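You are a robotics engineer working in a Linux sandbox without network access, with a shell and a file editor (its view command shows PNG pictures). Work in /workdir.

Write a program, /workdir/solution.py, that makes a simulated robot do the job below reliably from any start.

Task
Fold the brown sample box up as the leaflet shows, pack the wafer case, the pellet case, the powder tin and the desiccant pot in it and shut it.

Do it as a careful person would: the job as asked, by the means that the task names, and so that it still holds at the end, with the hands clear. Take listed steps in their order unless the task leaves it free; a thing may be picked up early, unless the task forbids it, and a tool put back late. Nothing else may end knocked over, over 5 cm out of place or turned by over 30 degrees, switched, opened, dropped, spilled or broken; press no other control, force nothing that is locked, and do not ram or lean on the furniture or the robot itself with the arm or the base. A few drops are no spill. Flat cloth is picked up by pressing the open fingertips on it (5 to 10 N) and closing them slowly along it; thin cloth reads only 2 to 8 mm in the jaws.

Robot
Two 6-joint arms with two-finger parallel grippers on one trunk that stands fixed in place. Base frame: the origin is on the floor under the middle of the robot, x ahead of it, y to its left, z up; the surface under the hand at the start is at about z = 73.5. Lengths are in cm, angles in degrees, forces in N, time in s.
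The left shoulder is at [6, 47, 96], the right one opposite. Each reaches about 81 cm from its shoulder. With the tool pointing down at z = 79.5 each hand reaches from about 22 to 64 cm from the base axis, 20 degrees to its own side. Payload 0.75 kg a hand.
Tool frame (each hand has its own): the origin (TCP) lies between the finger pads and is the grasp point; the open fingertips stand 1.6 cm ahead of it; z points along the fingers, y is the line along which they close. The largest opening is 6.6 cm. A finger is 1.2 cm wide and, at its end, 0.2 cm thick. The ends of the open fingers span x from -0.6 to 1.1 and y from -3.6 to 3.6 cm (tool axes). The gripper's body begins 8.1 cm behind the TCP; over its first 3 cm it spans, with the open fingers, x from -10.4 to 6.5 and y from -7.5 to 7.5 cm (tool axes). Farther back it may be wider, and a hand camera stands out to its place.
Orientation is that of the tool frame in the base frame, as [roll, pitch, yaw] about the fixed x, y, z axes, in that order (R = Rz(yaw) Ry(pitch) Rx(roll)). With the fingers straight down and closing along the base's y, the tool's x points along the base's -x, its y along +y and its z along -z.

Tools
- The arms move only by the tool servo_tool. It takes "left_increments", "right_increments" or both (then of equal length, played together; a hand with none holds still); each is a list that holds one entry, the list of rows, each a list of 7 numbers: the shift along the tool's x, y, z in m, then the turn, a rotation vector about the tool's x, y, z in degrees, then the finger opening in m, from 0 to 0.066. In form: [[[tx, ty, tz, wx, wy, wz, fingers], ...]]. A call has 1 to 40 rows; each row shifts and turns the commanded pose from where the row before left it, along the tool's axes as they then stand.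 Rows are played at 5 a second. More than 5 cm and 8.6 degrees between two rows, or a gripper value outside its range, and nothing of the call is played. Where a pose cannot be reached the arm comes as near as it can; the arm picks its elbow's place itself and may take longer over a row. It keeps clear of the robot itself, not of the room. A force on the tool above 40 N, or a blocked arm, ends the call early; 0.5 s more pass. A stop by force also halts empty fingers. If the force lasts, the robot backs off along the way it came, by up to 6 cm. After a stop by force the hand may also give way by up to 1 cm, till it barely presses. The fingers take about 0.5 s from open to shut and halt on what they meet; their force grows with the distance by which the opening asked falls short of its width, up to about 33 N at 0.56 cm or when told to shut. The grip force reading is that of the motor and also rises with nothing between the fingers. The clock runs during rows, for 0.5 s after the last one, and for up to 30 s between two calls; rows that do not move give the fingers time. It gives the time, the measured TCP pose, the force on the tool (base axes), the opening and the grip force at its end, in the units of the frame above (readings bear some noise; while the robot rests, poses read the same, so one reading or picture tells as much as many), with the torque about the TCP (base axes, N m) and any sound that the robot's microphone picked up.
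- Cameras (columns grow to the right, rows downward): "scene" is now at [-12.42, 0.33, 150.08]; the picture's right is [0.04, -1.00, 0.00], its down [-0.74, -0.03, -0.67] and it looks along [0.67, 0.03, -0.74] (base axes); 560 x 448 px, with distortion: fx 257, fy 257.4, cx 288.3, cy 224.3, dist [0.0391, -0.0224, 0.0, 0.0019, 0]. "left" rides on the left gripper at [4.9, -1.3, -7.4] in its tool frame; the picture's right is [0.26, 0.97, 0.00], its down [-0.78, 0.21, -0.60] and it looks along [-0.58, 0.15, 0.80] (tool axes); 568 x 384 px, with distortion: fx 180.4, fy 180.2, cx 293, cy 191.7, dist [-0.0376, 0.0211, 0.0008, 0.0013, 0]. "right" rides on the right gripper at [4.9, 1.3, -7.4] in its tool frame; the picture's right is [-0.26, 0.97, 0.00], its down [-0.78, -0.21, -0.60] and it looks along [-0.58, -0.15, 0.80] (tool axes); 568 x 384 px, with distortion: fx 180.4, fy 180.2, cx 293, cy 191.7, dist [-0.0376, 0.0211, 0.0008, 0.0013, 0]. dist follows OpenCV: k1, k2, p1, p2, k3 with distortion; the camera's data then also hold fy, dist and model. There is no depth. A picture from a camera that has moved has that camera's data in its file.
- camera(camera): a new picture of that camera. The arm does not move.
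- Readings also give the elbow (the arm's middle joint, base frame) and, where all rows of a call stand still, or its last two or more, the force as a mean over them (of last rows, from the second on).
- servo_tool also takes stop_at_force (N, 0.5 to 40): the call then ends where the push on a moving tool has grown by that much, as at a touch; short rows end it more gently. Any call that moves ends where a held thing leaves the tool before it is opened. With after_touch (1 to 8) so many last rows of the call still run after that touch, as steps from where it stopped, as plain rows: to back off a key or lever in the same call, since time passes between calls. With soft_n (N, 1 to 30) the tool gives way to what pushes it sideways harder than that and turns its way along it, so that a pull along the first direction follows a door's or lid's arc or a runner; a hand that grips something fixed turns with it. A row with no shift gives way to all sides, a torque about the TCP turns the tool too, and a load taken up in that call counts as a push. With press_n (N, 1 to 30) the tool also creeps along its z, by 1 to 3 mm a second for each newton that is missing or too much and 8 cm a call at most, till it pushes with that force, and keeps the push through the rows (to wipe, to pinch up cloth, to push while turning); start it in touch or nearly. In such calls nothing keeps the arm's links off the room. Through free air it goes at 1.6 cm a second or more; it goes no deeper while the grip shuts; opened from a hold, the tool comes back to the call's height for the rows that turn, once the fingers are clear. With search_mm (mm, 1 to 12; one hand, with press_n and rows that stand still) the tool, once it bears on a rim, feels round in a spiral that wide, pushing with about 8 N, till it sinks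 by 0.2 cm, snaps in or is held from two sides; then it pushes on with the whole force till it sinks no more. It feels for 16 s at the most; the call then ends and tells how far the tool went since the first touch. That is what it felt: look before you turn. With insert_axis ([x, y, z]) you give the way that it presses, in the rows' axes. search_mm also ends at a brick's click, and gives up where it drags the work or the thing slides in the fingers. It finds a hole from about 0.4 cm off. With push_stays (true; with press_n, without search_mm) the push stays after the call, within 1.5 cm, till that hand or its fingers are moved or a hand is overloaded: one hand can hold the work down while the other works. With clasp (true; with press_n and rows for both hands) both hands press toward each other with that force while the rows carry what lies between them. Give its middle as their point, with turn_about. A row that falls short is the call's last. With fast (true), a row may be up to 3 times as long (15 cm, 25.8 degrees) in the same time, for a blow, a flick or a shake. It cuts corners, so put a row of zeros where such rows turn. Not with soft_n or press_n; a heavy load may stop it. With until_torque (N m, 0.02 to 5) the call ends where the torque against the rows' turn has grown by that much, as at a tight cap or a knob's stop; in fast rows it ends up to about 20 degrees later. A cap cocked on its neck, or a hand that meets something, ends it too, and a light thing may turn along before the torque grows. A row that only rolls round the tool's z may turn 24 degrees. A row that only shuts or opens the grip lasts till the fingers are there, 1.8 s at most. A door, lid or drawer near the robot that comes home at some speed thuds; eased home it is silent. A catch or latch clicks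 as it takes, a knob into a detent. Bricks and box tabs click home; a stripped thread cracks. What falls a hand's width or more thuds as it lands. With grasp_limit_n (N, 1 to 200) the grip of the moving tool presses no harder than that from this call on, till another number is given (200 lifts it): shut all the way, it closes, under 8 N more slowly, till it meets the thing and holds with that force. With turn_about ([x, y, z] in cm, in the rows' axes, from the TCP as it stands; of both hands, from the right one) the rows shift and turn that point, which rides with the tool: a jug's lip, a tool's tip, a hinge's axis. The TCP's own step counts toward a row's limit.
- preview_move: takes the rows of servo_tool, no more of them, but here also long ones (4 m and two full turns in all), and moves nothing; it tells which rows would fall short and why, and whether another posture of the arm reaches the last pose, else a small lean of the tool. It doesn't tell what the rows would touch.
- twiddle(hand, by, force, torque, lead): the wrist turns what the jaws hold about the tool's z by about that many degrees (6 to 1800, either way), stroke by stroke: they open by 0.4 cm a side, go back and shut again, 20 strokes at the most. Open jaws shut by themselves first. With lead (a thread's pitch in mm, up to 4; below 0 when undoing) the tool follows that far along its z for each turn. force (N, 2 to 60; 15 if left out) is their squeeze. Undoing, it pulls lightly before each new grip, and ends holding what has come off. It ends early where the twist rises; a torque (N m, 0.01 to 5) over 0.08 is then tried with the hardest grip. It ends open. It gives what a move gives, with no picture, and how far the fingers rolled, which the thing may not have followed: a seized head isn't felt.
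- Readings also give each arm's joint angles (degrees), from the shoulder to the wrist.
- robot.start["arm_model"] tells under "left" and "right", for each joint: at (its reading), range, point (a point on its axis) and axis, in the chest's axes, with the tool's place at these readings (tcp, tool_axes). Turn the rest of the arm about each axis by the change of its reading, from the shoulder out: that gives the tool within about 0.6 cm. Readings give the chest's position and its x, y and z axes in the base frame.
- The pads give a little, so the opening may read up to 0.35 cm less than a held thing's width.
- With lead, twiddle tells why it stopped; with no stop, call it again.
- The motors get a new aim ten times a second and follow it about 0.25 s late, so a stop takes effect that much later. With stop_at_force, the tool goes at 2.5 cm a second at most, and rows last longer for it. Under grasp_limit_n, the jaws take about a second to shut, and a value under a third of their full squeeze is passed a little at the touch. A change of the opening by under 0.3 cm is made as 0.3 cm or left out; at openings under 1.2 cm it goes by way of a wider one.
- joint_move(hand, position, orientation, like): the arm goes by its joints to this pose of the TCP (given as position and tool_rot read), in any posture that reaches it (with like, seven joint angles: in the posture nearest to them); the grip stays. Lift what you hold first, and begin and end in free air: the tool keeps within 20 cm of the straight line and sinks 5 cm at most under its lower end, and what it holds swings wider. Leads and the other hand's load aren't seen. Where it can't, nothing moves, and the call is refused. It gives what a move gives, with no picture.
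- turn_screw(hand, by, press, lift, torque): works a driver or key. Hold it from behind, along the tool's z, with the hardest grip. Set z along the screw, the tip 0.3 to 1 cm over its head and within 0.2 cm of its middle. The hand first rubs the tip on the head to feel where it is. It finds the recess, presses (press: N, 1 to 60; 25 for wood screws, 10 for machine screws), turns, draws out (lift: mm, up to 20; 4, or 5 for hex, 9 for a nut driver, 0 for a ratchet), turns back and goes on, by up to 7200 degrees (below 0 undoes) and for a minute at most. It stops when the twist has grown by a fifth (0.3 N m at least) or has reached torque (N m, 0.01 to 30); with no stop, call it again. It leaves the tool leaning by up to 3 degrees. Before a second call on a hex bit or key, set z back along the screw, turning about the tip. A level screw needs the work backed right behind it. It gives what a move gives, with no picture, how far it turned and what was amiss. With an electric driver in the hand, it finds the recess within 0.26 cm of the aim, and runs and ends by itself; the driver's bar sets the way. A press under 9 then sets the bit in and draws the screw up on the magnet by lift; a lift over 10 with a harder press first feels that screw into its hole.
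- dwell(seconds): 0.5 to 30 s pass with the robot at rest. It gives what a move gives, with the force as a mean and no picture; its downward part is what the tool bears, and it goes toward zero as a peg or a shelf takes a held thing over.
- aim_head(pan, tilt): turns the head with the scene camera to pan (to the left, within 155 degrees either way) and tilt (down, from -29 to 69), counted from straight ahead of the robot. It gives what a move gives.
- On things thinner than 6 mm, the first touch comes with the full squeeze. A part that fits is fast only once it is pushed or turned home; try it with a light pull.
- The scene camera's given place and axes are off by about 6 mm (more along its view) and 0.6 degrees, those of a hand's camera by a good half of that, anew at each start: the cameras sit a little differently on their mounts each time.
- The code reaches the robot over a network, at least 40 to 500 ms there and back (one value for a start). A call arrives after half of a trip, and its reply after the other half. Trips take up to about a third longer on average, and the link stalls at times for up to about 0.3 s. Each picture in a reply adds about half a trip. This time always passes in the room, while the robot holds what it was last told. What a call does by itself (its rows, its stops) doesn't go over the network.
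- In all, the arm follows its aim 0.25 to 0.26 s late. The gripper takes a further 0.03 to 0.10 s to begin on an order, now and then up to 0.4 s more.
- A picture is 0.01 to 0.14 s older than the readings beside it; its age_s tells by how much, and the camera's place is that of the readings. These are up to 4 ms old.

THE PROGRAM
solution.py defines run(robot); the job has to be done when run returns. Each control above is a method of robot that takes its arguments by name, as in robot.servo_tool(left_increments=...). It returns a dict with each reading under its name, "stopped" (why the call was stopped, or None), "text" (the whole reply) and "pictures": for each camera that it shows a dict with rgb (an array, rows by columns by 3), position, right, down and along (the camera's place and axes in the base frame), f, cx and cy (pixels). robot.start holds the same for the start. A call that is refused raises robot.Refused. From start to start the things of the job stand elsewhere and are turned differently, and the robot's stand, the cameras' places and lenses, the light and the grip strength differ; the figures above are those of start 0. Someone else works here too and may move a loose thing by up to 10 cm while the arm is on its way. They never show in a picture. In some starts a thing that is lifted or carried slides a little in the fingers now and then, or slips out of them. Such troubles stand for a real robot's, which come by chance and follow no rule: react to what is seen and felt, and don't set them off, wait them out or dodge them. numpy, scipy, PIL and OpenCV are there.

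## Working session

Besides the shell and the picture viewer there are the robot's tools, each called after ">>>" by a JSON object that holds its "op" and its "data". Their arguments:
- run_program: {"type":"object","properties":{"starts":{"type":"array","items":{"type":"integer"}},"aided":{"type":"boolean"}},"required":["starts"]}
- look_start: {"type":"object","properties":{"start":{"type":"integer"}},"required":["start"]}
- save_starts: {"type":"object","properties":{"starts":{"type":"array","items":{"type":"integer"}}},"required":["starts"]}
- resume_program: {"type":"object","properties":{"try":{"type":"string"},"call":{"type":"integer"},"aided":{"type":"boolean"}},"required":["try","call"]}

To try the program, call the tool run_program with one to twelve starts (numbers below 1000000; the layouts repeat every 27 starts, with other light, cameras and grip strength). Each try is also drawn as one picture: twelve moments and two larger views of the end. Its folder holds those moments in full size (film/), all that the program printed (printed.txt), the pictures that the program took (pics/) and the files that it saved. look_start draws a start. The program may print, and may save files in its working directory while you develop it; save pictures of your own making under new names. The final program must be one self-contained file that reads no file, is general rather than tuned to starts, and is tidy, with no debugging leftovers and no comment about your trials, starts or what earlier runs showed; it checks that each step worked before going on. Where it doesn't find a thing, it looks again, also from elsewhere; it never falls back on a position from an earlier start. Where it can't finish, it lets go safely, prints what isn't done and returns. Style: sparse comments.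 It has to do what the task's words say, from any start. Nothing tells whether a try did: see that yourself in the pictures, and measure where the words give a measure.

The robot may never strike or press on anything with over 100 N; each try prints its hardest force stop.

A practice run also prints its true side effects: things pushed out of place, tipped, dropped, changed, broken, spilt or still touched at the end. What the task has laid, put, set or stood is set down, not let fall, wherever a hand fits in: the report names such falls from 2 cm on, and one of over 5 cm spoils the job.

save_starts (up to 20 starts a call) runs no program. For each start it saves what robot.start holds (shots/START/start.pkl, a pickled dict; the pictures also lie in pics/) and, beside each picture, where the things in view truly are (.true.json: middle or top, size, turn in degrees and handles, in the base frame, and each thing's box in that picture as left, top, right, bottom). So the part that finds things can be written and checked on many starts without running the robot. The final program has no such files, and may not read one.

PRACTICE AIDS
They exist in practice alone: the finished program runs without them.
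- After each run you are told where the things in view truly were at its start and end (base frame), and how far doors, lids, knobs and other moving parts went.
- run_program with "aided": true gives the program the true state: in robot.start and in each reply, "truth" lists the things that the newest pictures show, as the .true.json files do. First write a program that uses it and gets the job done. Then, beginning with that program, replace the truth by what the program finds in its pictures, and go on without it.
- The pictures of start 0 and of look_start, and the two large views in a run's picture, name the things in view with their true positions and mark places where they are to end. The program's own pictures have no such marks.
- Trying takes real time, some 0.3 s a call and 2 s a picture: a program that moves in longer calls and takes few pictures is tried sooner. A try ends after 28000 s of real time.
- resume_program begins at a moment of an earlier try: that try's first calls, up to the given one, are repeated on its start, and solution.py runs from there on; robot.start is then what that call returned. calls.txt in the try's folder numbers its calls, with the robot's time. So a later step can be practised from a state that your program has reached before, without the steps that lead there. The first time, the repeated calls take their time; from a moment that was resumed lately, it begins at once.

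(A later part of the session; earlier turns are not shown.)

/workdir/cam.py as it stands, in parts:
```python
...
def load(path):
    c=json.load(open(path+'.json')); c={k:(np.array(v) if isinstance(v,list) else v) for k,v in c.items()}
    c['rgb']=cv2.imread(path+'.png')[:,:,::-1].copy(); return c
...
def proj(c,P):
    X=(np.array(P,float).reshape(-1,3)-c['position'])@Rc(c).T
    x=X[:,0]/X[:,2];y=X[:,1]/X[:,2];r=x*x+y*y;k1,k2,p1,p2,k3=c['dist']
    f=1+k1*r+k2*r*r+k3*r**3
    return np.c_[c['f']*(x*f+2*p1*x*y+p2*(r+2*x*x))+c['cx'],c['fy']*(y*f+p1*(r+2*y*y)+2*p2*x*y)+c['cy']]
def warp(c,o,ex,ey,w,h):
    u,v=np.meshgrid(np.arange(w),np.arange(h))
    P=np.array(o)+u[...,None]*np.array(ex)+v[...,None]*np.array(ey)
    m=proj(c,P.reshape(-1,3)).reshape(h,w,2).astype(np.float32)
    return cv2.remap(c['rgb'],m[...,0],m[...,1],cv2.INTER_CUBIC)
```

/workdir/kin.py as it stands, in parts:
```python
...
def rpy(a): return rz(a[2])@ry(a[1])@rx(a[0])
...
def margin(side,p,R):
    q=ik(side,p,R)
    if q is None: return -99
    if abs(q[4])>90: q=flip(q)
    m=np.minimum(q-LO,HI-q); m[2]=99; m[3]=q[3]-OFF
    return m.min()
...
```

View /workdir/v/a.png

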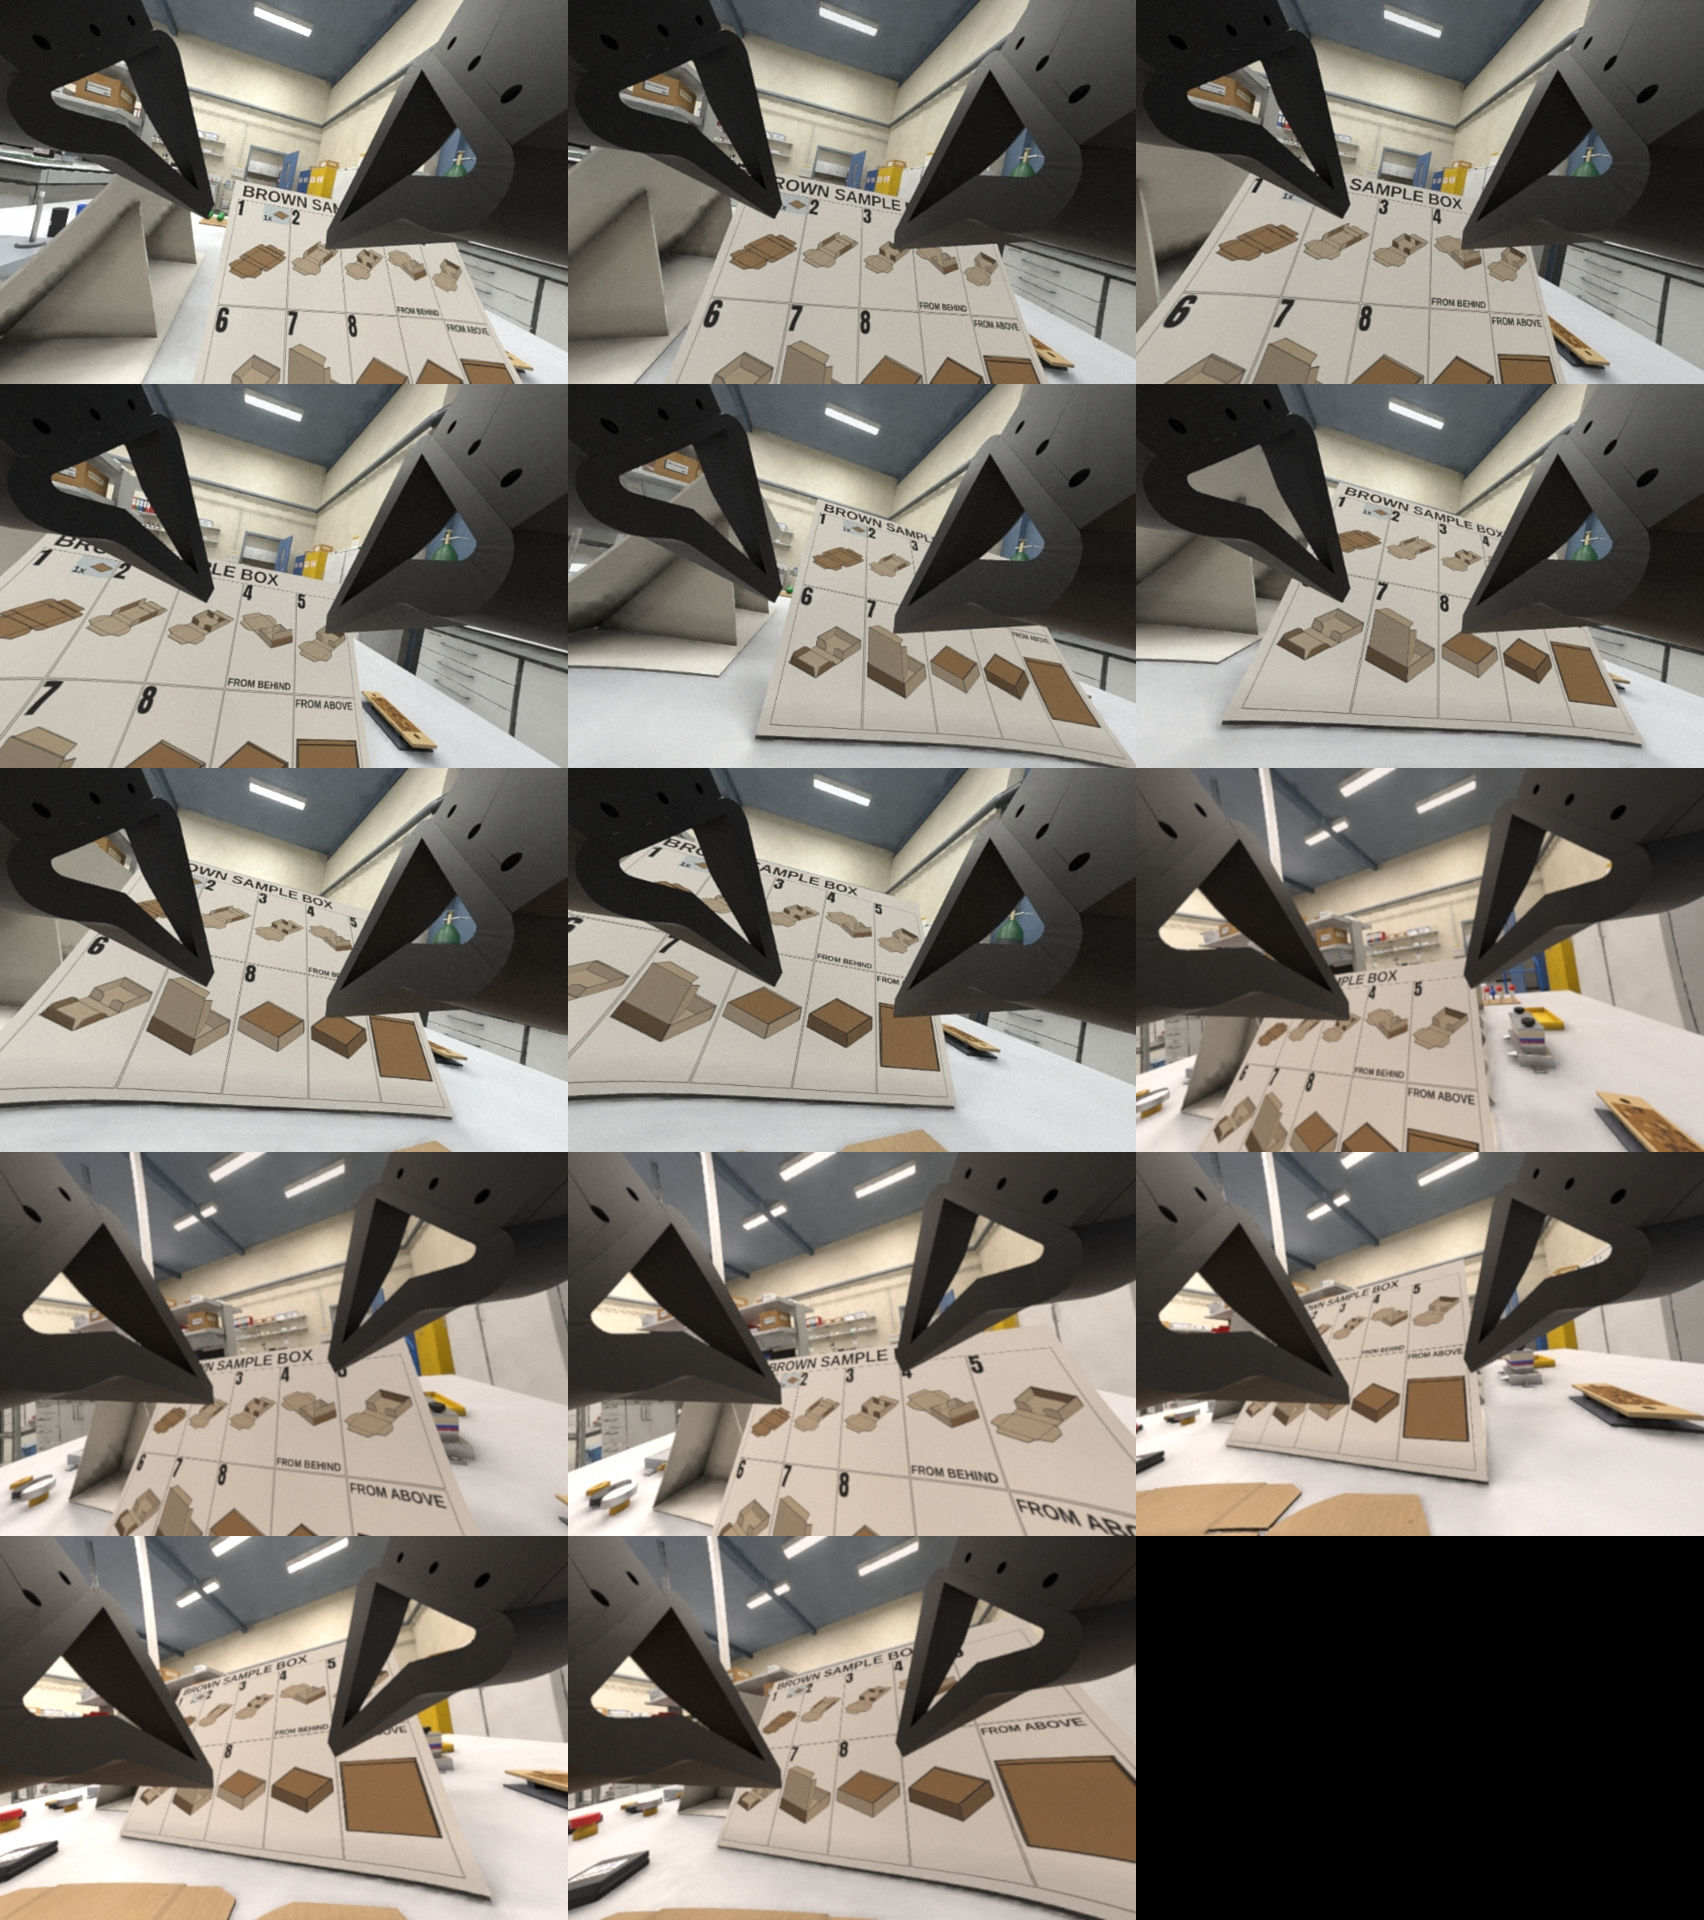

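```bash
cd /workdir; python3 - <<'E'
import cv2, numpy as np, glob
def crop(f,x,y,w=120,h=90):
    im=cv2.rotate(cv2.imread(f'runs/004_start0/pics/{f}.png'),cv2.ROTATE_180)
    return cv2.resize(im[y-h//2:y+h//2,x-w//2:x+w//2],(480,360),interpolation=cv2.INTER_CUBIC)
l=[crop('009_left',122,245),crop('011_left',127,236),crop('011_left',200,243,96,72),crop('032_right',375,258,96,72),crop('032_right',470,262),crop('020_left',95,240),crop('022_left',100,240,140,106),crop('022_left',195,243),crop('038_right',378,265,140,106)]
cv2.imwrite('v/a.png',np.vstack([np.hstack(l[i*3:i*3+3]) for i in range(3)]))
from cam import *
c=load('runs/003_start0/pics/026_scene')
a=np.radians(-169); ex=np.array([np.cos(a),np.sin(a),0]);ey=np.array([-np.sin(a),np.cos(a),0])
o=np.array([45.7,13.5,73.75])
im=warp(c,o+ex*-16+ey*36,-ey*.04,ex*.04,1450,800)
cv2.imwrite('v/b.png',im[:,:,::-1])
import json
for s in (0,1,3):
  d=json.load(open(f'shots/{s}/pics/000_scene.true.json'))['things']
  o=np.array(d[0]['centre']);a=np.radians(d[0]['yaw']);R=np.array([[np.cos(a),np.sin(a),0],[-np.sin(a),np.cos(a),0],[0,0,1]])
  for t in d:
    if 'pivot' in t: print(t['name'],(R@(t['centre']-o)).round(1),'piv',(R@(t['pivot']-o)).round(1),(R@t['axis']).round(1),(R@(t['handles'][0]-o)).round(1) if 'handles' in t else '')
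E
```

```text
brown sample box right lid wing [ 9.5 20.   0. ] piv [ 7.7 19.6  0. ] [-0. -1.  0.] [10.8 21.   0. ]
brown sample box right back ear [10.5 10.   0. ] piv [10.6  7.3  0. ] [ 1. -0.  0.] [10.1 12.1  0. ]
brown sample box lid [-0.1 19.6  0. ] piv [-0.  12.4  0. ] [ 1. -0.  0.] 
brown sample box back wall [-0.1 10.1  0. ] piv [-0.   7.6  0. ] [ 1. -0.  0.] 
brown sample box right side [10.5 -0.   0. ] piv [ 8.1 -0.1  0. ] [-0. -1.  0.] 
brown sample box lid flap [-0.  28.7  0. ] piv [-0.1 26.7  0. ] [ 1. -0.  0.] [-0.1 30.   0. ]
brown sample box inner wall [ -0.1 -15.6   0. ] piv [ -0.  -13.1   0. ] [-1.  0.  0.] [ -0.1 -17.1   0. ]
brown sample box wall top [ -0.  -12.8   0. ] piv [  0.  -12.5   0. ] [-1.  0.  0.] 
brown sample box front wall [ -0.  -10.1   0. ] piv [-0.1 -7.7  0. ] [-1.  0.  0.] 
brown sample box right front ear [ 10.5 -10.3   0. ] piv [10.6 -7.4  0. ] [-1.  0.  0.] [ 10.1 -12.6   0. ]
brown sample box left front ear [-10.5 -10.3   0. ] piv [-10.6  -7.4   0. ] [-1. -0.  0.] [ -9.5 -12.6   0. ]
brown sample box lid [-0.  19.6  0. ] piv [-0.  12.5  0. ] [1. 0. 0.] 
brown sample box left lid wing [-9.5 19.9  0. ] piv [-7.7 19.6  0. ] [-0.  1.  0.] [-11.  21.   0.]
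brown sample box inner wall [  0.1 -15.5   0. ] piv [  0.1 -13.1   0. ] [-1. -0.  0.] [  0.1 -17.1   0. ]
brown sample box lid flap [-0.1 28.7  0. ] piv [-0.1 26.8  0. ] [1. 0. 0.] [-0.1 30.   0. ]
brown sample box left side [-10.5  -0.1   0. ] piv [-8.1 -0.   0. ] [-0.  1.  0.] 
brown sample box wall top [  0.1 -12.8   0. ] piv [  0.1 -12.5   0. ] [-1. -0.  0.] 
brown sample box front wall [  0.1 -10.1   0. ] piv [ 0.  -7.7  0. ] [-1. -0.  0.] 
brown sample box back wall [ 0.  10.1  0. ] piv [-0.   7.7  0. ] [1. 0. 0.] 
brown sample box left back ear [-10.6  10.    0. ] piv [-10.6   7.3   0. ] [1. 0. 0.] [-9.6 12.   0. ]
brown sample box left front ear [-10.6 -10.3   0. ] piv [-10.6  -7.3   0. ] [-1. -0.  0.] [ -9.5 -12.6   0. ]
brown sample box wall top [  0.1 -12.8   0. ] piv [  0.1 -12.5   0. ] [-1. -0.  0.] 
brown sample box inner wall [  0.1 -15.5   0. ] piv [  0.  -13.2   0. ] [-1. -0.  0.] [  0.  -17.1   0. ]
brown sample box front wall [  0.  -10.1   0. ] piv [ 0.  -7.7  0. ] [-1. -0.  0.] 
brown sample box left side [-10.6  -0.    0. ] piv [-8.1 -0.   0. ] [-0.  1.  0.] 
brown sample box right front ear [ 10.5 -10.3   0. ] piv [10.7 -7.3  0. ] [-1. -0.  0.] [ 10.2 -12.5   0. ]
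brown sample box left back ear [-10.6  10.    0. ] piv [-10.7   7.3   0. ] [1. 0. 0.] [-9.6 12.   0. ]
brown sample box right side [10.6  0.   0. ] piv [8.1 0.  0. ] [ 0. -1.  0.] 
brown sample box back wall [-0.1 10.   0. ] piv [-0.   7.6  0. ] [1. 0. 0.] 
```

View /workdir/v/a.png

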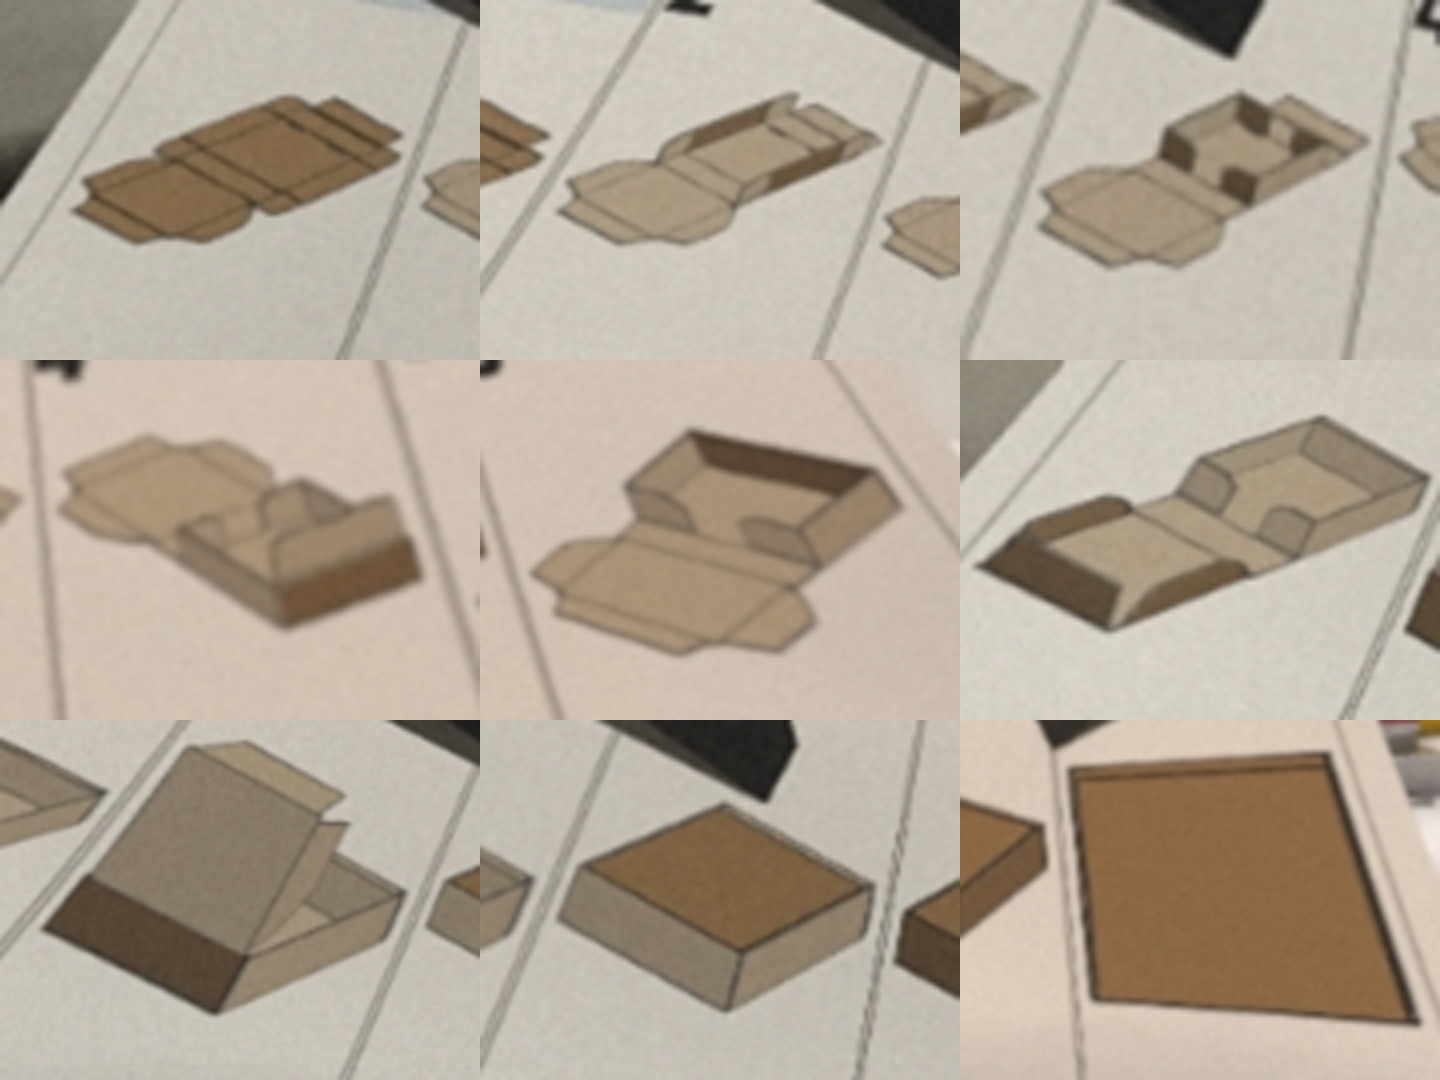

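View /workdir/v/b.png

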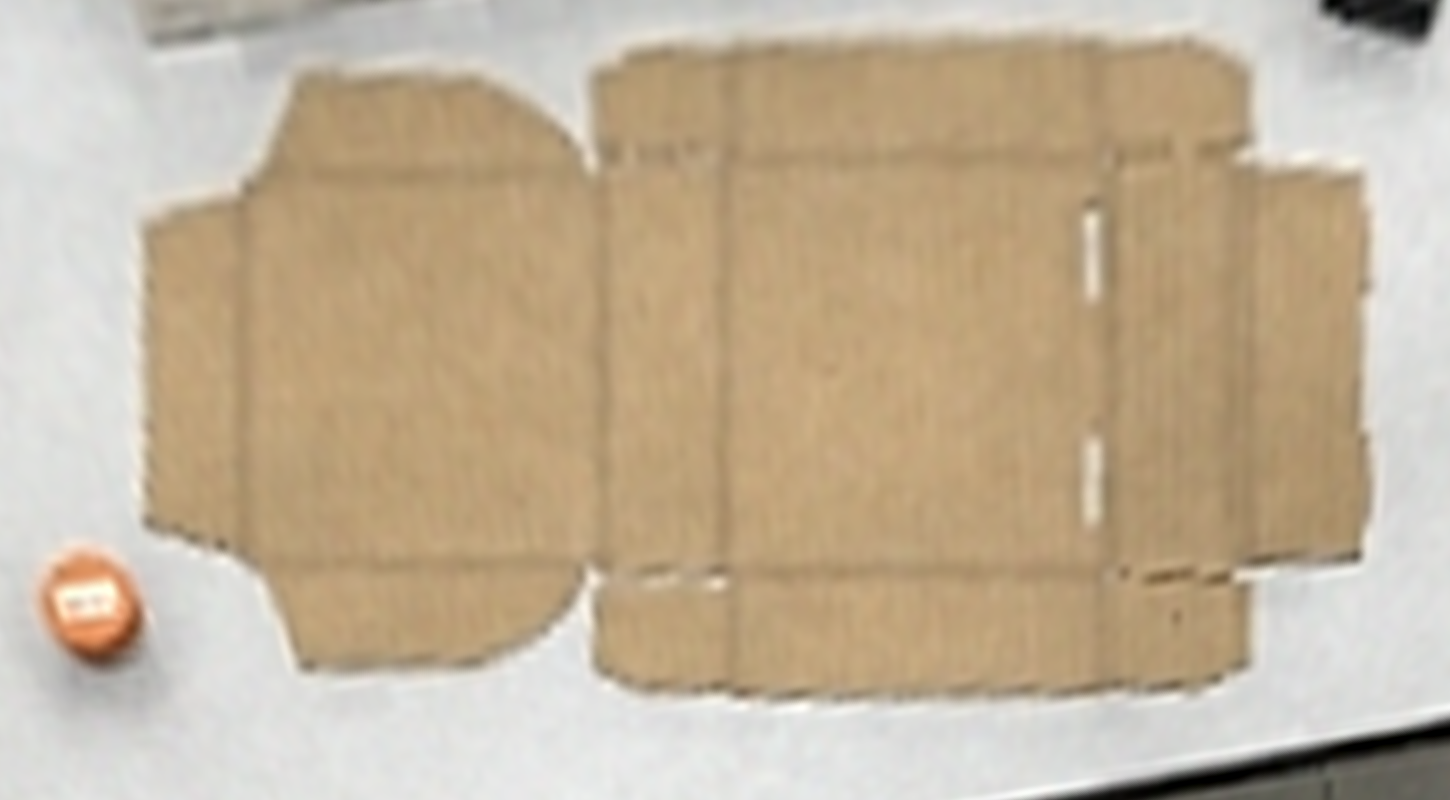

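```bash
cd /workdir; cat > lib0.py <<'E'
np.set_printoptions(precision=2, suppress=True, linewidth=200)
DOWN = rpy([180, 0, 180])
STD = ('time','left_','right_','chest','head pan','left joints','right joints')
def extra(o):
    return ' | '.join(l for l in o['text'].split('\n') if not l.startswith(STD))
def tool(zdir, ydir):
    z=np.array(zdir,float); z/=np.linalg.norm(z); y=np.array(ydir,float); y-=z*(y@z); y/=np.linalg.norm(y)
    return np.array([np.cross(y,z),y,z]).T
class Arm:
    def __init__(s, robot, name):
        s.r, s.name = robot, name
        s.sync(robot.start); s.g = robot.start[name+'_finger_gap']; s.g=min(max(s.g,0),6.6); s.read(robot.start)
    def read(s,o):
        s.mp=np.array(o[s.name+'_position'], float); s.mR=rpy(o[s.name+'_tool_rot']); s.F=np.array(o[s.name+'_contact_force'])
    def sync(s, st):
        s.p = np.array(st[s.name+'_position'], float); s.R = rpy(st[s.name+'_tool_rot'])
    def rows(s, p, R, g=None, v=3.0, w=8.0):
        g = s.g if g is None else g
        rv = Rot.from_matrix(s.R.T @ R).as_rotvec(degrees=True)
        n = int(max(1, np.ceil(np.linalg.norm(p-s.p)/v), np.ceil(np.linalg.norm(rv)/w)))
        out = []; d = (p-s.p)/n
        for i in range(n):
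            out.append([*(s.R.T@d/100), *(rv/n), g/100])
            s.R = s.R @ Rot.from_rotvec(rv/n, degrees=True).as_matrix(); s.p = s.p+d
        s.g = g
        return [[float(x) for x in r] for r in out]
    def play(s, rows, **k):
        for i in range(0,len(rows),40):
            o = s.r.servo_tool(**{s.name+'_increments': [rows[i:i+40]]}, **k)
        s.read(o)
        print(o['time'], s.name[0], 'cmd', s.p, 'err', s.mp-s.p, Rot.from_matrix(s.mR@s.R.T).as_rotvec(degrees=True).round(1), 'F', s.F, 'T', o[s.name+'_wrist_torque'], 'gap', o[s.name+'_finger_gap'], 'm %.0f'%margin(s.name,s.p,s.R), o['stopped'] or '', extra(o))
        if 'out of reach' in o['text'] or o['stopped']: s.sync(o)
        return o
    def go(s, p, R=None, g=None, v=3.0, w=8.0, tip=(0,0,0), **k):
        R = s.R if R is None else R
        return s.play(s.rows(np.array(p, float)-R@np.array(tip), R, g, v, w), **k)
    def by(s, d, **k): return s.go(s.p+d, **k)
    def path(s, pts, tip=(0,0,0), v=3.0, w=8.0, **k):
        rows=[]
        for q in pts:
            rows+=s.rows(np.array(q[0],float)-q[1]@np.array(tip), q[1], q[2] if len(q)>2 else None, v, w)
        return s.play(rows, **k)
def show(robot, cam='scene'):
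    o=robot.camera(camera=cam)
    t=o.get('truth') or []
    if isinstance(t,dict): t=t['things']
    print('   TRUTH',cam,o['time'],[(x['name'][17:] or 'box', x['now']) if 'now' in x else ('box',x['centre'],x['yaw'],x['tilt']) for x in t if 'now' in x or x['name']=='brown sample box'])
    return o
E
cat > exp2.py <<'E'
def run(robot):
    L, R = Arm(robot, 'left'), Arm(robot, 'right')
    print(str(robot.start['truth'])[:300])
    TIP=(0,0,1.6)
    RL=tool([0.25,-0.35,-1],[1,0,0])
    RL=tool([0.25,-0.35,-1],[.6,.8,0])
    L.go([43,7,80],RL,g=0,tip=TIP)
    R.go([45,-24,80],tool([0,0.5,-1],[0,1,0]),tip=(0,-3.3,1.6))
    show(robot,'left')
    for z in (75,74.5,74,73.5,73,72.5,72): L.go([43,7,z],tip=TIP)
    L.by([0,0,0]); L.by([0,0,0])
    show(robot,'left')
    T=(0,-3.3,1.6)
    for z in (75,74.5,74,73.5,73): R.go([45,-21,z],tip=T)
    show(robot,'right')
    for y in (-20,-19,-18.5,-18,-17.5):
        R.go([45,y,73.2],tip=T)
    show(robot,'right')
    for y,z in ((-17.5,74),(-17.5,75),(-17,76),(-16,77)):
        R.go([45,y,z],tip=T)
        show(robot,'right')
    show(robot)
E
cat > mk.sh <<'E'
#!/bin/bash
(sed '/^if __name__/,$d' kin.py; cat lib0.py "$@") > solution.py; python3 -m py_compile solution.py; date
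E
chmod +x mk.sh; ./mk.sh exp2.py
```

```text
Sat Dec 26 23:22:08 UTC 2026
```

>>> {"op": "run_program", "data": {"starts": [23], "aided": true}}

```text
start 23: the program crashed; ended at 6 s after 3 calls; force stops 0; side effects: none; picture: runs/005_start23/film.png
truly, at the start (base frame, cm): brown sample box middle [45.5, -1.0, 73.6], turned 0.0 degrees; wafer case middle [44.1, 40.0, 74.4], turned 31.0 degrees; brown sample box inside top [45.5, -0.8, 73.8], turned 0.0 degrees; pellet case middle [54.7, 34.2, 74.4], turned 41.0 degrees; powder tin middle [68.0, -25.0, 74.5], turned -76.0 degrees; desiccant pot middle [51.2, -26.5, 74.5], turned 132.0 degrees; brown sample box left front ear middle [35.0, -11.3, 73.6], turned to -0.0 degrees (shut 90.0, open 0.0); brown sample box left side middle [35.0, -1.1, 73.6], turned to -0.0 degrees (shut 90.0, open 0.0); brown sample box left lid wing middle [35.9, 18.9, 73.6], turned to 0.0 degrees (shut 90.0, open 0.0); brown sample box front wall middle [45.6, -11.1, 73.6], turned to -0.0 degrees (shut 90.0, open 0.0); brown sample box wall top middle [45.6, -13.8, 73.6], turned to -0.0 degrees (shut 90.0, open 0.0); brown sample box lid middle [45.4, 18.6, 73.6], turned to 0.0 degrees (shut 90.0, open 0.0); brown sample box inner wall middle [45.6, -16.5, 73.6], turned to 0.0 degrees (shut 90.0, open 0.0); brown sample box left back ear middle [34.9, 9.0, 73.6], turned to 0.0 degrees (shut 90.0, open 0.0); brown sample box lid flap middle [45.4, 27.7, 73.6], turned to 0.0 degrees (shut 90.0, open 0.0); brown sample box back wall middle [45.5, 9.1, 73.6], turned to -0.0 degrees (shut 90.0, open 0.0)
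truly, at the end (base frame, cm): brown sample box middle [45.5, -1.0, 73.6], turned 0.0 degrees; wafer case middle [44.1, 40.0, 74.4], turned 31.0 degrees; brown sample box inside top [45.5, -0.8, 73.8], turned 0.0 degrees; pellet case middle [54.7, 34.2, 74.4], turned 41.0 degrees; powder tin middle [68.0, -25.0, 74.5], turned -76.0 degrees; desiccant pot middle [51.2, -26.5, 74.5], turned 132.0 degrees; brown sample box back wall middle [45.5, 9.1, 73.6], turned to -0.0 degrees (shut 90.0, open 0.0); brown sample box inner wall middle [45.6, -16.5, 73.6], turned to 0.0 degrees (shut 90.0, open 0.0); brown sample box left back ear middle [34.9, 9.0, 73.6], turned to 0.0 degrees (shut 90.0, open 0.0); brown sample box wall top middle [45.6, -13.8, 73.6], turned to -0.0 degrees (shut 90.0, open 0.0); brown sample box left side middle [35.0, -1.1, 73.6], turned to -0.0 degrees (shut 90.0, open 0.0); brown sample box front wall middle [45.6, -11.1, 73.6], turned to -0.0 degrees (shut 90.0, open 0.0); brown sample box lid middle [45.4, 18.6, 73.6], turned to 0.0 degrees (shut 90.0, open 0.0); brown sample box left lid wing middle [35.9, 18.9, 73.6], turned to 0.0 degrees (shut 90.0, open 0.0); brown sample box right back ear middle [56.0, 9.0, 73.6], turned to 0.0 degrees (shut 90.0, open 0.0); brown sample box left front ear middle [35.0, -11.3, 73.6], turned to -0.0 degrees (shut 90.0, open 0.0)
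truly, parts that move: brown sample box left front ear turns from 90 (shut) to 0 (open) degrees: -0 at the start, -0 to -0 on the way, -0 at the end; brown sample box left side turns from 90 (shut) to 0 (open) degrees: -0 at the start, -0 to -0 on the way, -0 at the end; brown sample box left lid wing turns from 90 (shut) to 0 (open) degrees: 0 at the start, 0 to 0 on the way, 0 at the end; brown sample box front wall turns from 90 (shut) to 0 (open) degrees: -0 at the start, -0 to -0 on the way, -0 at the end; brown sample box wall top turns from 90 (shut) to 0 (open) degrees: -0 at the start, -0 to -0 on the way, -0 at the end; brown sample box lid turns from 90 (shut) to 0 (open) degrees: 0 at the start, 0 to 0 on the way, 0 at the end; brown sample box inner wall turns from 90 (shut) to 0 (open) degrees: 0 at the start, 0 to 0 on the way, 0 at the end; brown sample box left back ear turns from 90 (shut) to 0 (open) degrees: 0 at the start, 0 to 0 on the way, 0 at the end
[{'name': 'brown sample box', 'centre': [45.5, -1.0, 73.6], 'size': [16.3, 15.3, 0.3], 'yaw': 0.0, 'tilt': 0, 'foot_top_z': [73.5, 73.8]}, {'name': 'wafer case', 'centre': [44.1, 40.0, 74.4], 'size': [4.6, 4.6, 1.8], 'yaw': 31.0, 'tilt': 0, 'foot_top_z': [73.5, 75.3]}, {'name': 'brown sample box ins
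2.8 l cmd [42.63  7.51 81.47] err [-0.05  0.4   0.16] [ 0.3 -0.1 -0.1] F [-4.4  4.7  2.1] T [0.11, 0.03, -0.03] gap 0.0 m 36  
5.6 r cmd [ 45.   -21.76  82.91] err [-0.37  0.12  0.24] [0.3 0.2 0.2] F [-4.7 -1.4  1.6] T [-0.05, 0.15, 0.11] gap 6.6 m 43  
Traceback (most recent call last):
  File "solution.py", line 95, in run
    show(robot,'left')
    ~~~~^^^^^^^^^^^^^^
  File "solution.py", line 85, in show
    print('   TRUTH',cam,o['time'],[(x['name'][17:] or 'box', x['now']) if 'now' in x else ('box',x['centre'],x['yaw'],x['tilt']) for x in t if 'now' in x or x['name']=='brown sample box'])
                         ~^^^^^^^^
KeyError: 'time'
```

```bash
cd /workdir; cat > sheet.py <<'E'
import sys,glob,cv2,numpy as np,os
run=sorted(glob.glob('runs/*'))[-1] if sys.argv[1]=='-' else glob.glob('runs/'+sys.argv[1]+'*')[0]
fs=sorted(glob.glob(run+'/pics/*.png'))
fs=[f for f in fs if not os.path.basename(f).startswith('000')]
sel=eval('fs['+sys.argv[2]+']') if len(sys.argv)>2 else fs
n=int(sys.argv[3]) if len(sys.argv)>3 else 3
ims=[]
for f in sel:
    im=cv2.imread(f)
    if 'scene' in f:
        import cam
        c=cam.load(f[:-4]); u,v=cam.proj(c,[44,2,77])[0]; s=c['f']/257
        M=np.array([[3/s,0,284-u*3/s],[0,3/s,192-v*3/s]]); im=cv2.warpAffine(im,M,(568,384),flags=cv2.INTER_CUBIC)
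    else: im=cv2.rotate(im,cv2.ROTATE_180)
    cv2.putText(im,os.path.basename(f)[:-4],(5,20),0,.6,(0,0,255),2); ims.append(im)
while len(ims)%n: ims.append(ims[0]*0)
cv2.imwrite('v/a.jpg',np.vstack([np.hstack(ims[i:i+n]) for i in range(0,len(ims),n)]),[1,88])
print(run,len(fs))
E
python3 sheet.py -; cat $(ls -d runs/* | tail -1)/printed.txt
```

```text
runs/005_start23 1
[{'name': 'brown sample box', 'centre': [45.5, -1.0, 73.6], 'size': [16.3, 15.3, 0.3], 'yaw': 0.0, 'tilt': 0, 'foot_top_z': [73.5, 73.8]}, {'name': 'wafer case', 'centre': [44.1, 40.0, 74.4], 'size': [4.6, 4.6, 1.8], 'yaw': 31.0, 'tilt': 0, 'foot_top_z': [73.5, 75.3]}, {'name': 'brown sample box ins
2.8 l cmd [42.63  7.51 81.47] err [-0.05  0.4   0.16] [ 0.3 -0.1 -0.1] F [-4.4  4.7  2.1] T [0.11, 0.03, -0.03] gap 0.0 m 36  
5.6 r cmd [ 45.   -21.76  82.91] err [-0.37  0.12  0.24] [0.3 0.2 0.2] F [-4.7 -1.4  1.6] T [-0.05, 0.15, 0.11] gap 6.6 m 43  
Traceback (most recent call last):
  File "solution.py", line 95, in run
    show(robot,'left')
    ~~~~^^^^^^^^^^^^^^
  File "solution.py", line 85, in show
    print('   TRUTH',cam,o['time'],[(x['name'][17:] or 'box', x['now']) if 'now' in x else ('box',x['centre'],x['yaw'],x['tilt']) for x in t if 'now' in x or x['name']=='brown sample box'])
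                         ~^^^^^^^^
KeyError: 'time'
```

View /workdir/v/a.jpg

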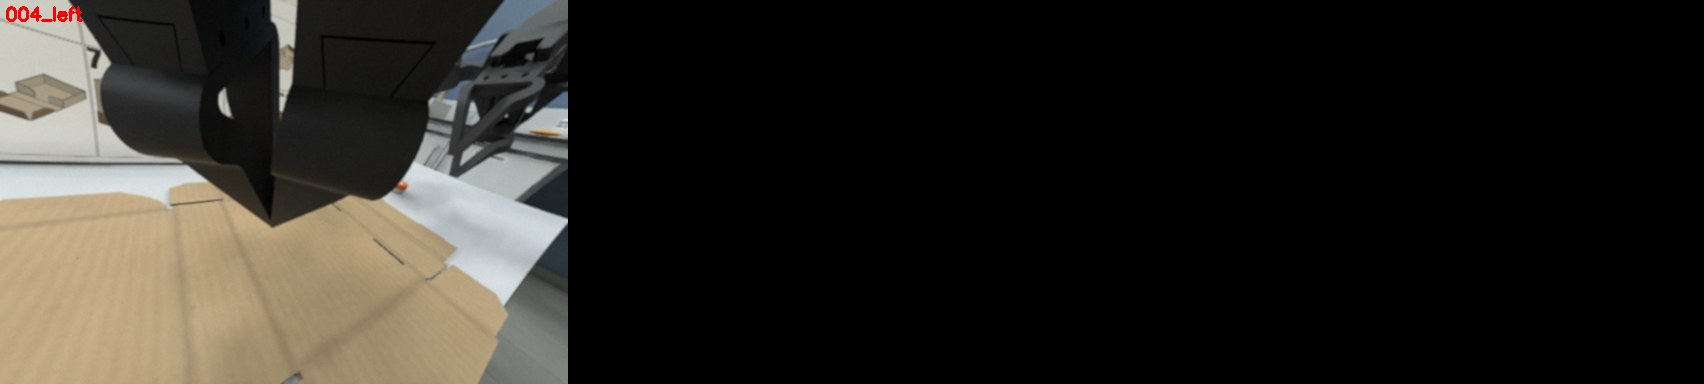

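```bash
cd /workdir; sed -i "s/cam,o\['time'\],/cam,/" lib0.py; ./mk.sh exp2.py
```

```text
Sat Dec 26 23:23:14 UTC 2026
```

>>> {"op": "run_program", "data": {"starts": [23], "aided": true}}

```text
start 23: the program ran to its end; ended at 26 s after 34 calls; force stops 0; side effects: courier box back is still touched; picture: runs/006_start23/film.png
truly, at the start (base frame, cm): brown sample box middle [45.5, -1.0, 73.6], turned 0.0 degrees; wafer case middle [44.1, 40.0, 74.4], turned 31.0 degrees; brown sample box inside top [45.5, -0.8, 73.8], turned 0.0 degrees; pellet case middle [54.7, 34.2, 74.4], turned 41.0 degrees; powder tin middle [68.0, -25.0, 74.5], turned -76.0 degrees; desiccant pot middle [51.2, -26.5, 74.5], turned 132.0 degrees; brown sample box left front ear middle [35.0, -11.3, 73.6], turned to -0.0 degrees (shut 90.0, open 0.0); brown sample box left side middle [35.0, -1.1, 73.6], turned to -0.0 degrees (shut 90.0, open 0.0); brown sample box left lid wing middle [35.9, 18.9, 73.6], turned to 0.0 degrees (shut 90.0, open 0.0); brown sample box front wall middle [45.6, -11.1, 73.6], turned to -0.0 degrees (shut 90.0, open 0.0); brown sample box wall top middle [45.6, -13.8, 73.6], turned to -0.0 degrees (shut 90.0, open 0.0); brown sample box lid middle [45.4, 18.6, 73.6], turned to 0.0 degrees (shut 90.0, open 0.0); brown sample box inner wall middle [45.6, -16.5, 73.6], turned to 0.0 degrees (shut 90.0, open 0.0); brown sample box left back ear middle [34.9, 9.0, 73.6], turned to 0.0 degrees (shut 90.0, open 0.0); brown sample box lid flap middle [45.4, 27.7, 73.6], turned to 0.0 degrees (shut 90.0, open 0.0); brown sample box back wall middle [45.5, 9.1, 73.6], turned to -0.0 degrees (shut 90.0, open 0.0)
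truly, at the end (base frame, cm): brown sample box middle [46.5, -1.6, 73.6], turned 2.0 degrees; wafer case middle [44.1, 40.0, 74.4], turned 31.0 degrees; brown sample box inside top [46.5, -1.5, 73.8], turned 2.0 degrees; pellet case middle [54.7, 34.2, 74.4], turned 41.0 degrees; powder tin middle [68.0, -25.0, 74.5], turned -76.0 degrees; desiccant pot middle [51.2, -26.5, 74.5], turned 132.0 degrees; brown sample box back wall middle [46.2, 8.4, 73.6], turned to 0.1 degrees (shut 90.0, open 0.0); brown sample box wall top middle [46.9, -14.4, 73.7], turned to -0.0 degrees (shut 90.0, open 0.0); brown sample box front wall middle [46.8, -11.7, 73.7], turned to -0.0 degrees (shut 90.0, open 0.0); brown sample box inner wall middle [46.9, -17.1, 73.7], turned to 0.0 degrees (shut 90.0, open 0.0); brown sample box left back ear middle [35.7, 8.1, 73.7], turned to 0.1 degrees (shut 90.0, open 0.0); brown sample box left front ear middle [36.2, -12.2, 73.7], turned to -0.0 degrees (shut 90.0, open 0.0); brown sample box left side middle [35.9, -1.9, 73.7], turned to 0.1 degrees (shut 90.0, open 0.0); brown sample box lid middle [46.0, 18.0, 73.7], turned to -0.1 degrees (shut 90.0, open 0.0); brown sample box left lid wing middle [36.4, 18.0, 73.6], turned to 0.0 degrees (shut 90.0, open 0.0); brown sample box right front ear middle [57.3, -11.6, 73.7], turned to -0.0 degrees (shut 90.0, open 0.0)
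truly, parts that move: brown sample box left front ear turns from 90 (shut) to 0 (open) degrees: -0 at the start, -0 to -0 on the way, -0 at the end; brown sample box left side turns from 90 (shut) to 0 (open) degrees: -0 at the start, -0 to 0.1 on the way, 0.1 at the end; brown sample box left lid wing turns from 90 (shut) to 0 (open) degrees: 0 at the start, 0 to 0 on the way, 0 at the end; brown sample box front wall turns from 90 (shut) to 0 (open) degrees: -0 at the start, -0 to -0 on the way, -0 at the end; brown sample box wall top turns from 90 (shut) to 0 (open) degrees: -0 at the start, -0 to -0 on the way, -0 at the end; brown sample box lid turns from 90 (shut) to 0 (open) degrees: 0 at the start, -0.1 to 0 on the way, -0.1 at the end; brown sample box inner wall turns from 90 (shut) to 0 (open) degrees: 0 at the start, 0 to 0 on the way, 0 at the end; brown sample box left back ear turns from 90 (shut) to 0 (open) degrees: 0 at the start, 0 to 0.1 on the way, 0.1 at the end
 [ 0.3  0.6 -1.4] F [-9.  -8.4  7.1] T [-0.23, 0.04, -0.09] gap 6.6 m 31  
21.4 r cmd [ 45.   -15.76  76.11] err [ 0.65 -1.28  0.24] [ 0.2  0.3 -1.5] F [ -7.3 -11.    7.7] T [-0.3, 0.14, 0.0] gap 6.6 m 30  
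22.2 r cmd [ 45.   -15.26  76.11] err [ 0.96 -1.7   0.24] [ 0.1  0.1 -1.8] F [ -7.  -11.3   8.8] T [-0.4, 0.15, -0.01] gap 6.6 m 30  
   TRUTH right [('box', [46.5, -1.6, 73.6], 2.0, 0), ('inner wall', -0.0), ('wall top', -0.0), ('back wall', 0.1), ('front wall', -0.0), ('left back ear', 0.1), ('left side', 0.1), ('left front ear', -0.0), ('lid', -0.1), ('right front ear', -0.0), ('left lid wing', 0.0)]
23.1 r cmd [ 45.   -15.26  76.91] err [ 0.81 -1.67 -0.54] [-0.2  0.6 -1.9] F [-2.6 -7.4  1.2] T [-0.23, -0.1, -0.04] gap 6.6 m 31  
   TRUTH right [('box', [46.5, -1.6, 73.6], 2.0, 0), ('inner wall', -0.0), ('wall top', -0.0), ('back wall', 0.1), ('front wall', -0.0), ('left back ear', 0.1), ('left side', 0.1), ('left front ear', -0.0), ('lid', -0.1), ('right front ear', -0.0), ('left lid wing', 0.0)]
24.1 r cmd [ 45.   -15.26  77.91] err [ 0.42 -1.64 -1.41] [-0.6  1.4 -1.7] F [ 3.2 -3.7 -5.4] T [-0.12, -0.14, -0.12] gap 6.6 m 32  
   TRUTH right [('box', [46.5, -1.6, 73.6], 2.0, 0), ('inner wall', -0.0), ('back wall', 0.1), ('wall top', -0.0), ('front wall', -0.0), ('left back ear', 0.1), ('left front ear', -0.0), ('left side', 0.1), ('lid', -0.1), ('right front ear', -0.0), ('left lid wing', 0.0)]
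25.1 r cmd [ 45.   -14.76  78.91] err [-0.67 -0.05 -1.22] [-0.3  1.4  0. ] F [-0.5  0.3 -4.8] T [0.06, -0.14, -0.1] gap 6.6 m 33  
   TRUTH right [('box', [46.5, -1.6, 73.6], 2.0, 0), ('back wall', 0.1), ('wall top', -0.0), ('inner wall', 0.0), ('front wall', -0.0), ('left back ear', 0.1), ('left front ear', -0.0), ('left side', 0.1), ('lid', -0.1), ('left lid wing', 0.0), ('right back ear', 0.1)]
26.1 r cmd [ 45.   -13.76  79.91] err [-0.63 -0.2  -1.22] [-0.4  1.5 -0.2] F [-0.6  0.3 -4.7] T [0.06, -0.14, -0.13] gap 6.6 m 34  
   TRUTH right [('box', [46.5, -1.6, 73.6], 2.0, 0), ('back wall', 0.1), ('wall top', -0.0), ('front wall', -0.0), ('inner wall', 0.0), ('left back ear', 0.1), ('left front ear', -0.0), ('left side', 0.1), ('lid', -0.1), ('left lid wing', 0.0), ('right back ear', 0.1)]
   TRUTH scene [('box', [46.5, -1.6, 73.6], 2.0, 0), ('back wall', 0.1), ('wall top', -0.0), ('front wall', -0.0), ('inner wall', 0.0), ('left back ear', 0.1), ('left front ear', -0.0), ('left side', 0.1), ('lid', -0.1), ('left lid wing', 0.0), ('right front ear', -0.0)]
```

```bash
cd /workdir; python3 sheet.py -; head -20 $(ls -d runs/* | tail -1)/printed.txt
```

```text
runs/006_start23 9
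[{'name': 'brown sample box', 'centre': [45.5, -1.0, 73.6], 'size': [16.3, 15.3, 0.3], 'yaw': 0.0, 'tilt': 0, 'foot_top_z': [73.5, 73.8]}, {'name': 'wafer case', 'centre': [44.1, 40.0, 74.4], 'size': [4.6, 4.6, 1.8], 'yaw': 31.0, 'tilt': 0, 'foot_top_z': [73.5, 75.3]}, {'name': 'brown sample box ins
2.8 l cmd [42.63  7.51 81.47] err [-0.05  0.4   0.16] [ 0.3 -0.1 -0.1] F [-4.4  4.7  2.1] T [0.11, 0.03, -0.03] gap 0.0 m 36  
5.6 r cmd [ 45.   -21.76  82.91] err [-0.37  0.12  0.24] [0.3 0.2 0.2] F [-4.7 -1.4  1.6] T [-0.05, 0.15, 0.11] gap 6.6 m 43  
   TRUTH left [('box', [45.5, -1.0, 73.6], 0.0, 0), ('back wall', -0.0), ('inner wall', 0.0), ('left back ear', 0.0), ('wall top', -0.0), ('left side', -0.0), ('front wall', -0.0), ('lid', 0.0), ('left lid wing', 0.0), ('right back ear', 0.0), ('left front ear', -0.0)]
6.8 l cmd [42.63  7.51 76.47] err [0.16 0.14 0.35] [ 0.1 -0.3 -0.1] F [-2.4  3.8  2.1] T [0.1, 0.04, -0.04] gap 0.0 m 30  
7.6 l cmd [42.63  7.51 75.97] err [0.15 0.17 0.34] [-0.  -0.3 -0.1] F [-3.3  2.7  3.3] T [0.1, 0.08, -0.07] gap 0.0 m 29  
8.5 l cmd [42.63  7.51 75.47] err [0.12 0.18 0.35] [-0.  -0.3 -0.1] F [-3.1  3.4  3.2] T [0.16, 0.07, -0.04] gap 0.0 m 28  
9.3 l cmd [42.63  7.51 74.97] err [0.15 0.13 0.42] [-0.1 -0.3 -0.1] F [-4.   3.3  4.2] T [0.13, 0.04, -0.07] gap 0.0 m 28  
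10.1 l cmd [42.63  7.51 74.47] err [ 0.3  -0.06  0.92] [-0.4 -0.7 -0. ] F [-5.7  5.5 11.8] T [0.19, 0.14, -0.04] gap 0.0 m 27  
10.9 l cmd [42.63  7.51 73.97] err [ 0.52 -0.25  1.35] [-0.9 -1.1 -0. ] F [-7.3  6.7 16.2] T [0.16, 0.11, -0.06] gap 0.0 m 27  
11.7 l cmd [42.63  7.51 73.47] err [ 0.68 -0.43  1.85] [-1.3 -1.5  0. ] F [-6.9  8.1 19.1] T [0.16, 0.16, -0.09] gap 0.0 m 26  
12.6 l cmd [42.63  7.51 73.47] err [ 0.72 -0.47  1.85] [-1.4 -1.6  0. ] F [-7.2  8.  18.9] T [0.19, 0.13, -0.02] gap 0.0 m 26  
13.4 l cmd [42.63  7.51 73.47] err [ 0.73 -0.48  1.85] [-1.4 -1.6  0. ] F [-7.9  8.3 20.1] T [0.17, 0.14, -0.03] gap 0.0 m 26  
   TRUTH left [('box', [46.1, -1.7, 73.6], 0.0, 0), ('back wall', 0.1), ('left back ear', 0.1), ('inner wall', -0.0), ('left side', 0.1), ('wall top', -0.0), ('lid', -0.1), ('left lid wing', 0.0), ('front wall', -0.0), ('right back ear', 0.1), ('right side', 0.0)]
14.6 r cmd [ 45.   -18.76  77.91] err [-0.34  0.17  0.21] [0.4 0.3 0.1] F [-5.9 -2.6  3.1] T [-0.02, 0.13, 0.09] gap 6.6 m 34  
15.4 r cmd [ 45.   -18.76  77.41] err [-0.26  0.2   0.25] [0.4 0.3 0.1] F [-4.9 -2.   2.8] T [-0.07, 0.15, 0.14] gap 6.6 m 34  
16.2 r cmd [ 45.   -18.76  76.91] err [-0.26  0.2   0.24] [0.4 0.2 0.1] F [-5.  -2.4  2.7] T [-0.05, 0.1, 0.13] gap 6.6 m 33  
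17.1 r cmd [ 45.   -18.76  76.41] err [-0.29  0.21  0.22] [0.4 0.3 0.1] F [-5.3 -2.9  2.9] T [-0.05, 0.13, 0.12] gap 6.6 m 32  
17.9 r cmd [ 45.   -18.76  75.91] err [-0.26  0.2   0.41] [0.5 0.3 0.1] F [-5.5 -3.5  6.7] T [-0.21, 0.13, 0.07] gap 6.6 m 32  
   TRUTH right [('box', [46.2, -1.7, 73.6], 0.0, 0), ('inner wall', -0.0), ('back wall', 0.1), ('wall top', -0.0), ('front wall', -0.0), ('left back ear', 0.1), ('left side', 0.1), ('left front ear', -0.0), ('lid', -0.1), ('left lid wing', 0.0), ('right back ear', 0.1)]
```

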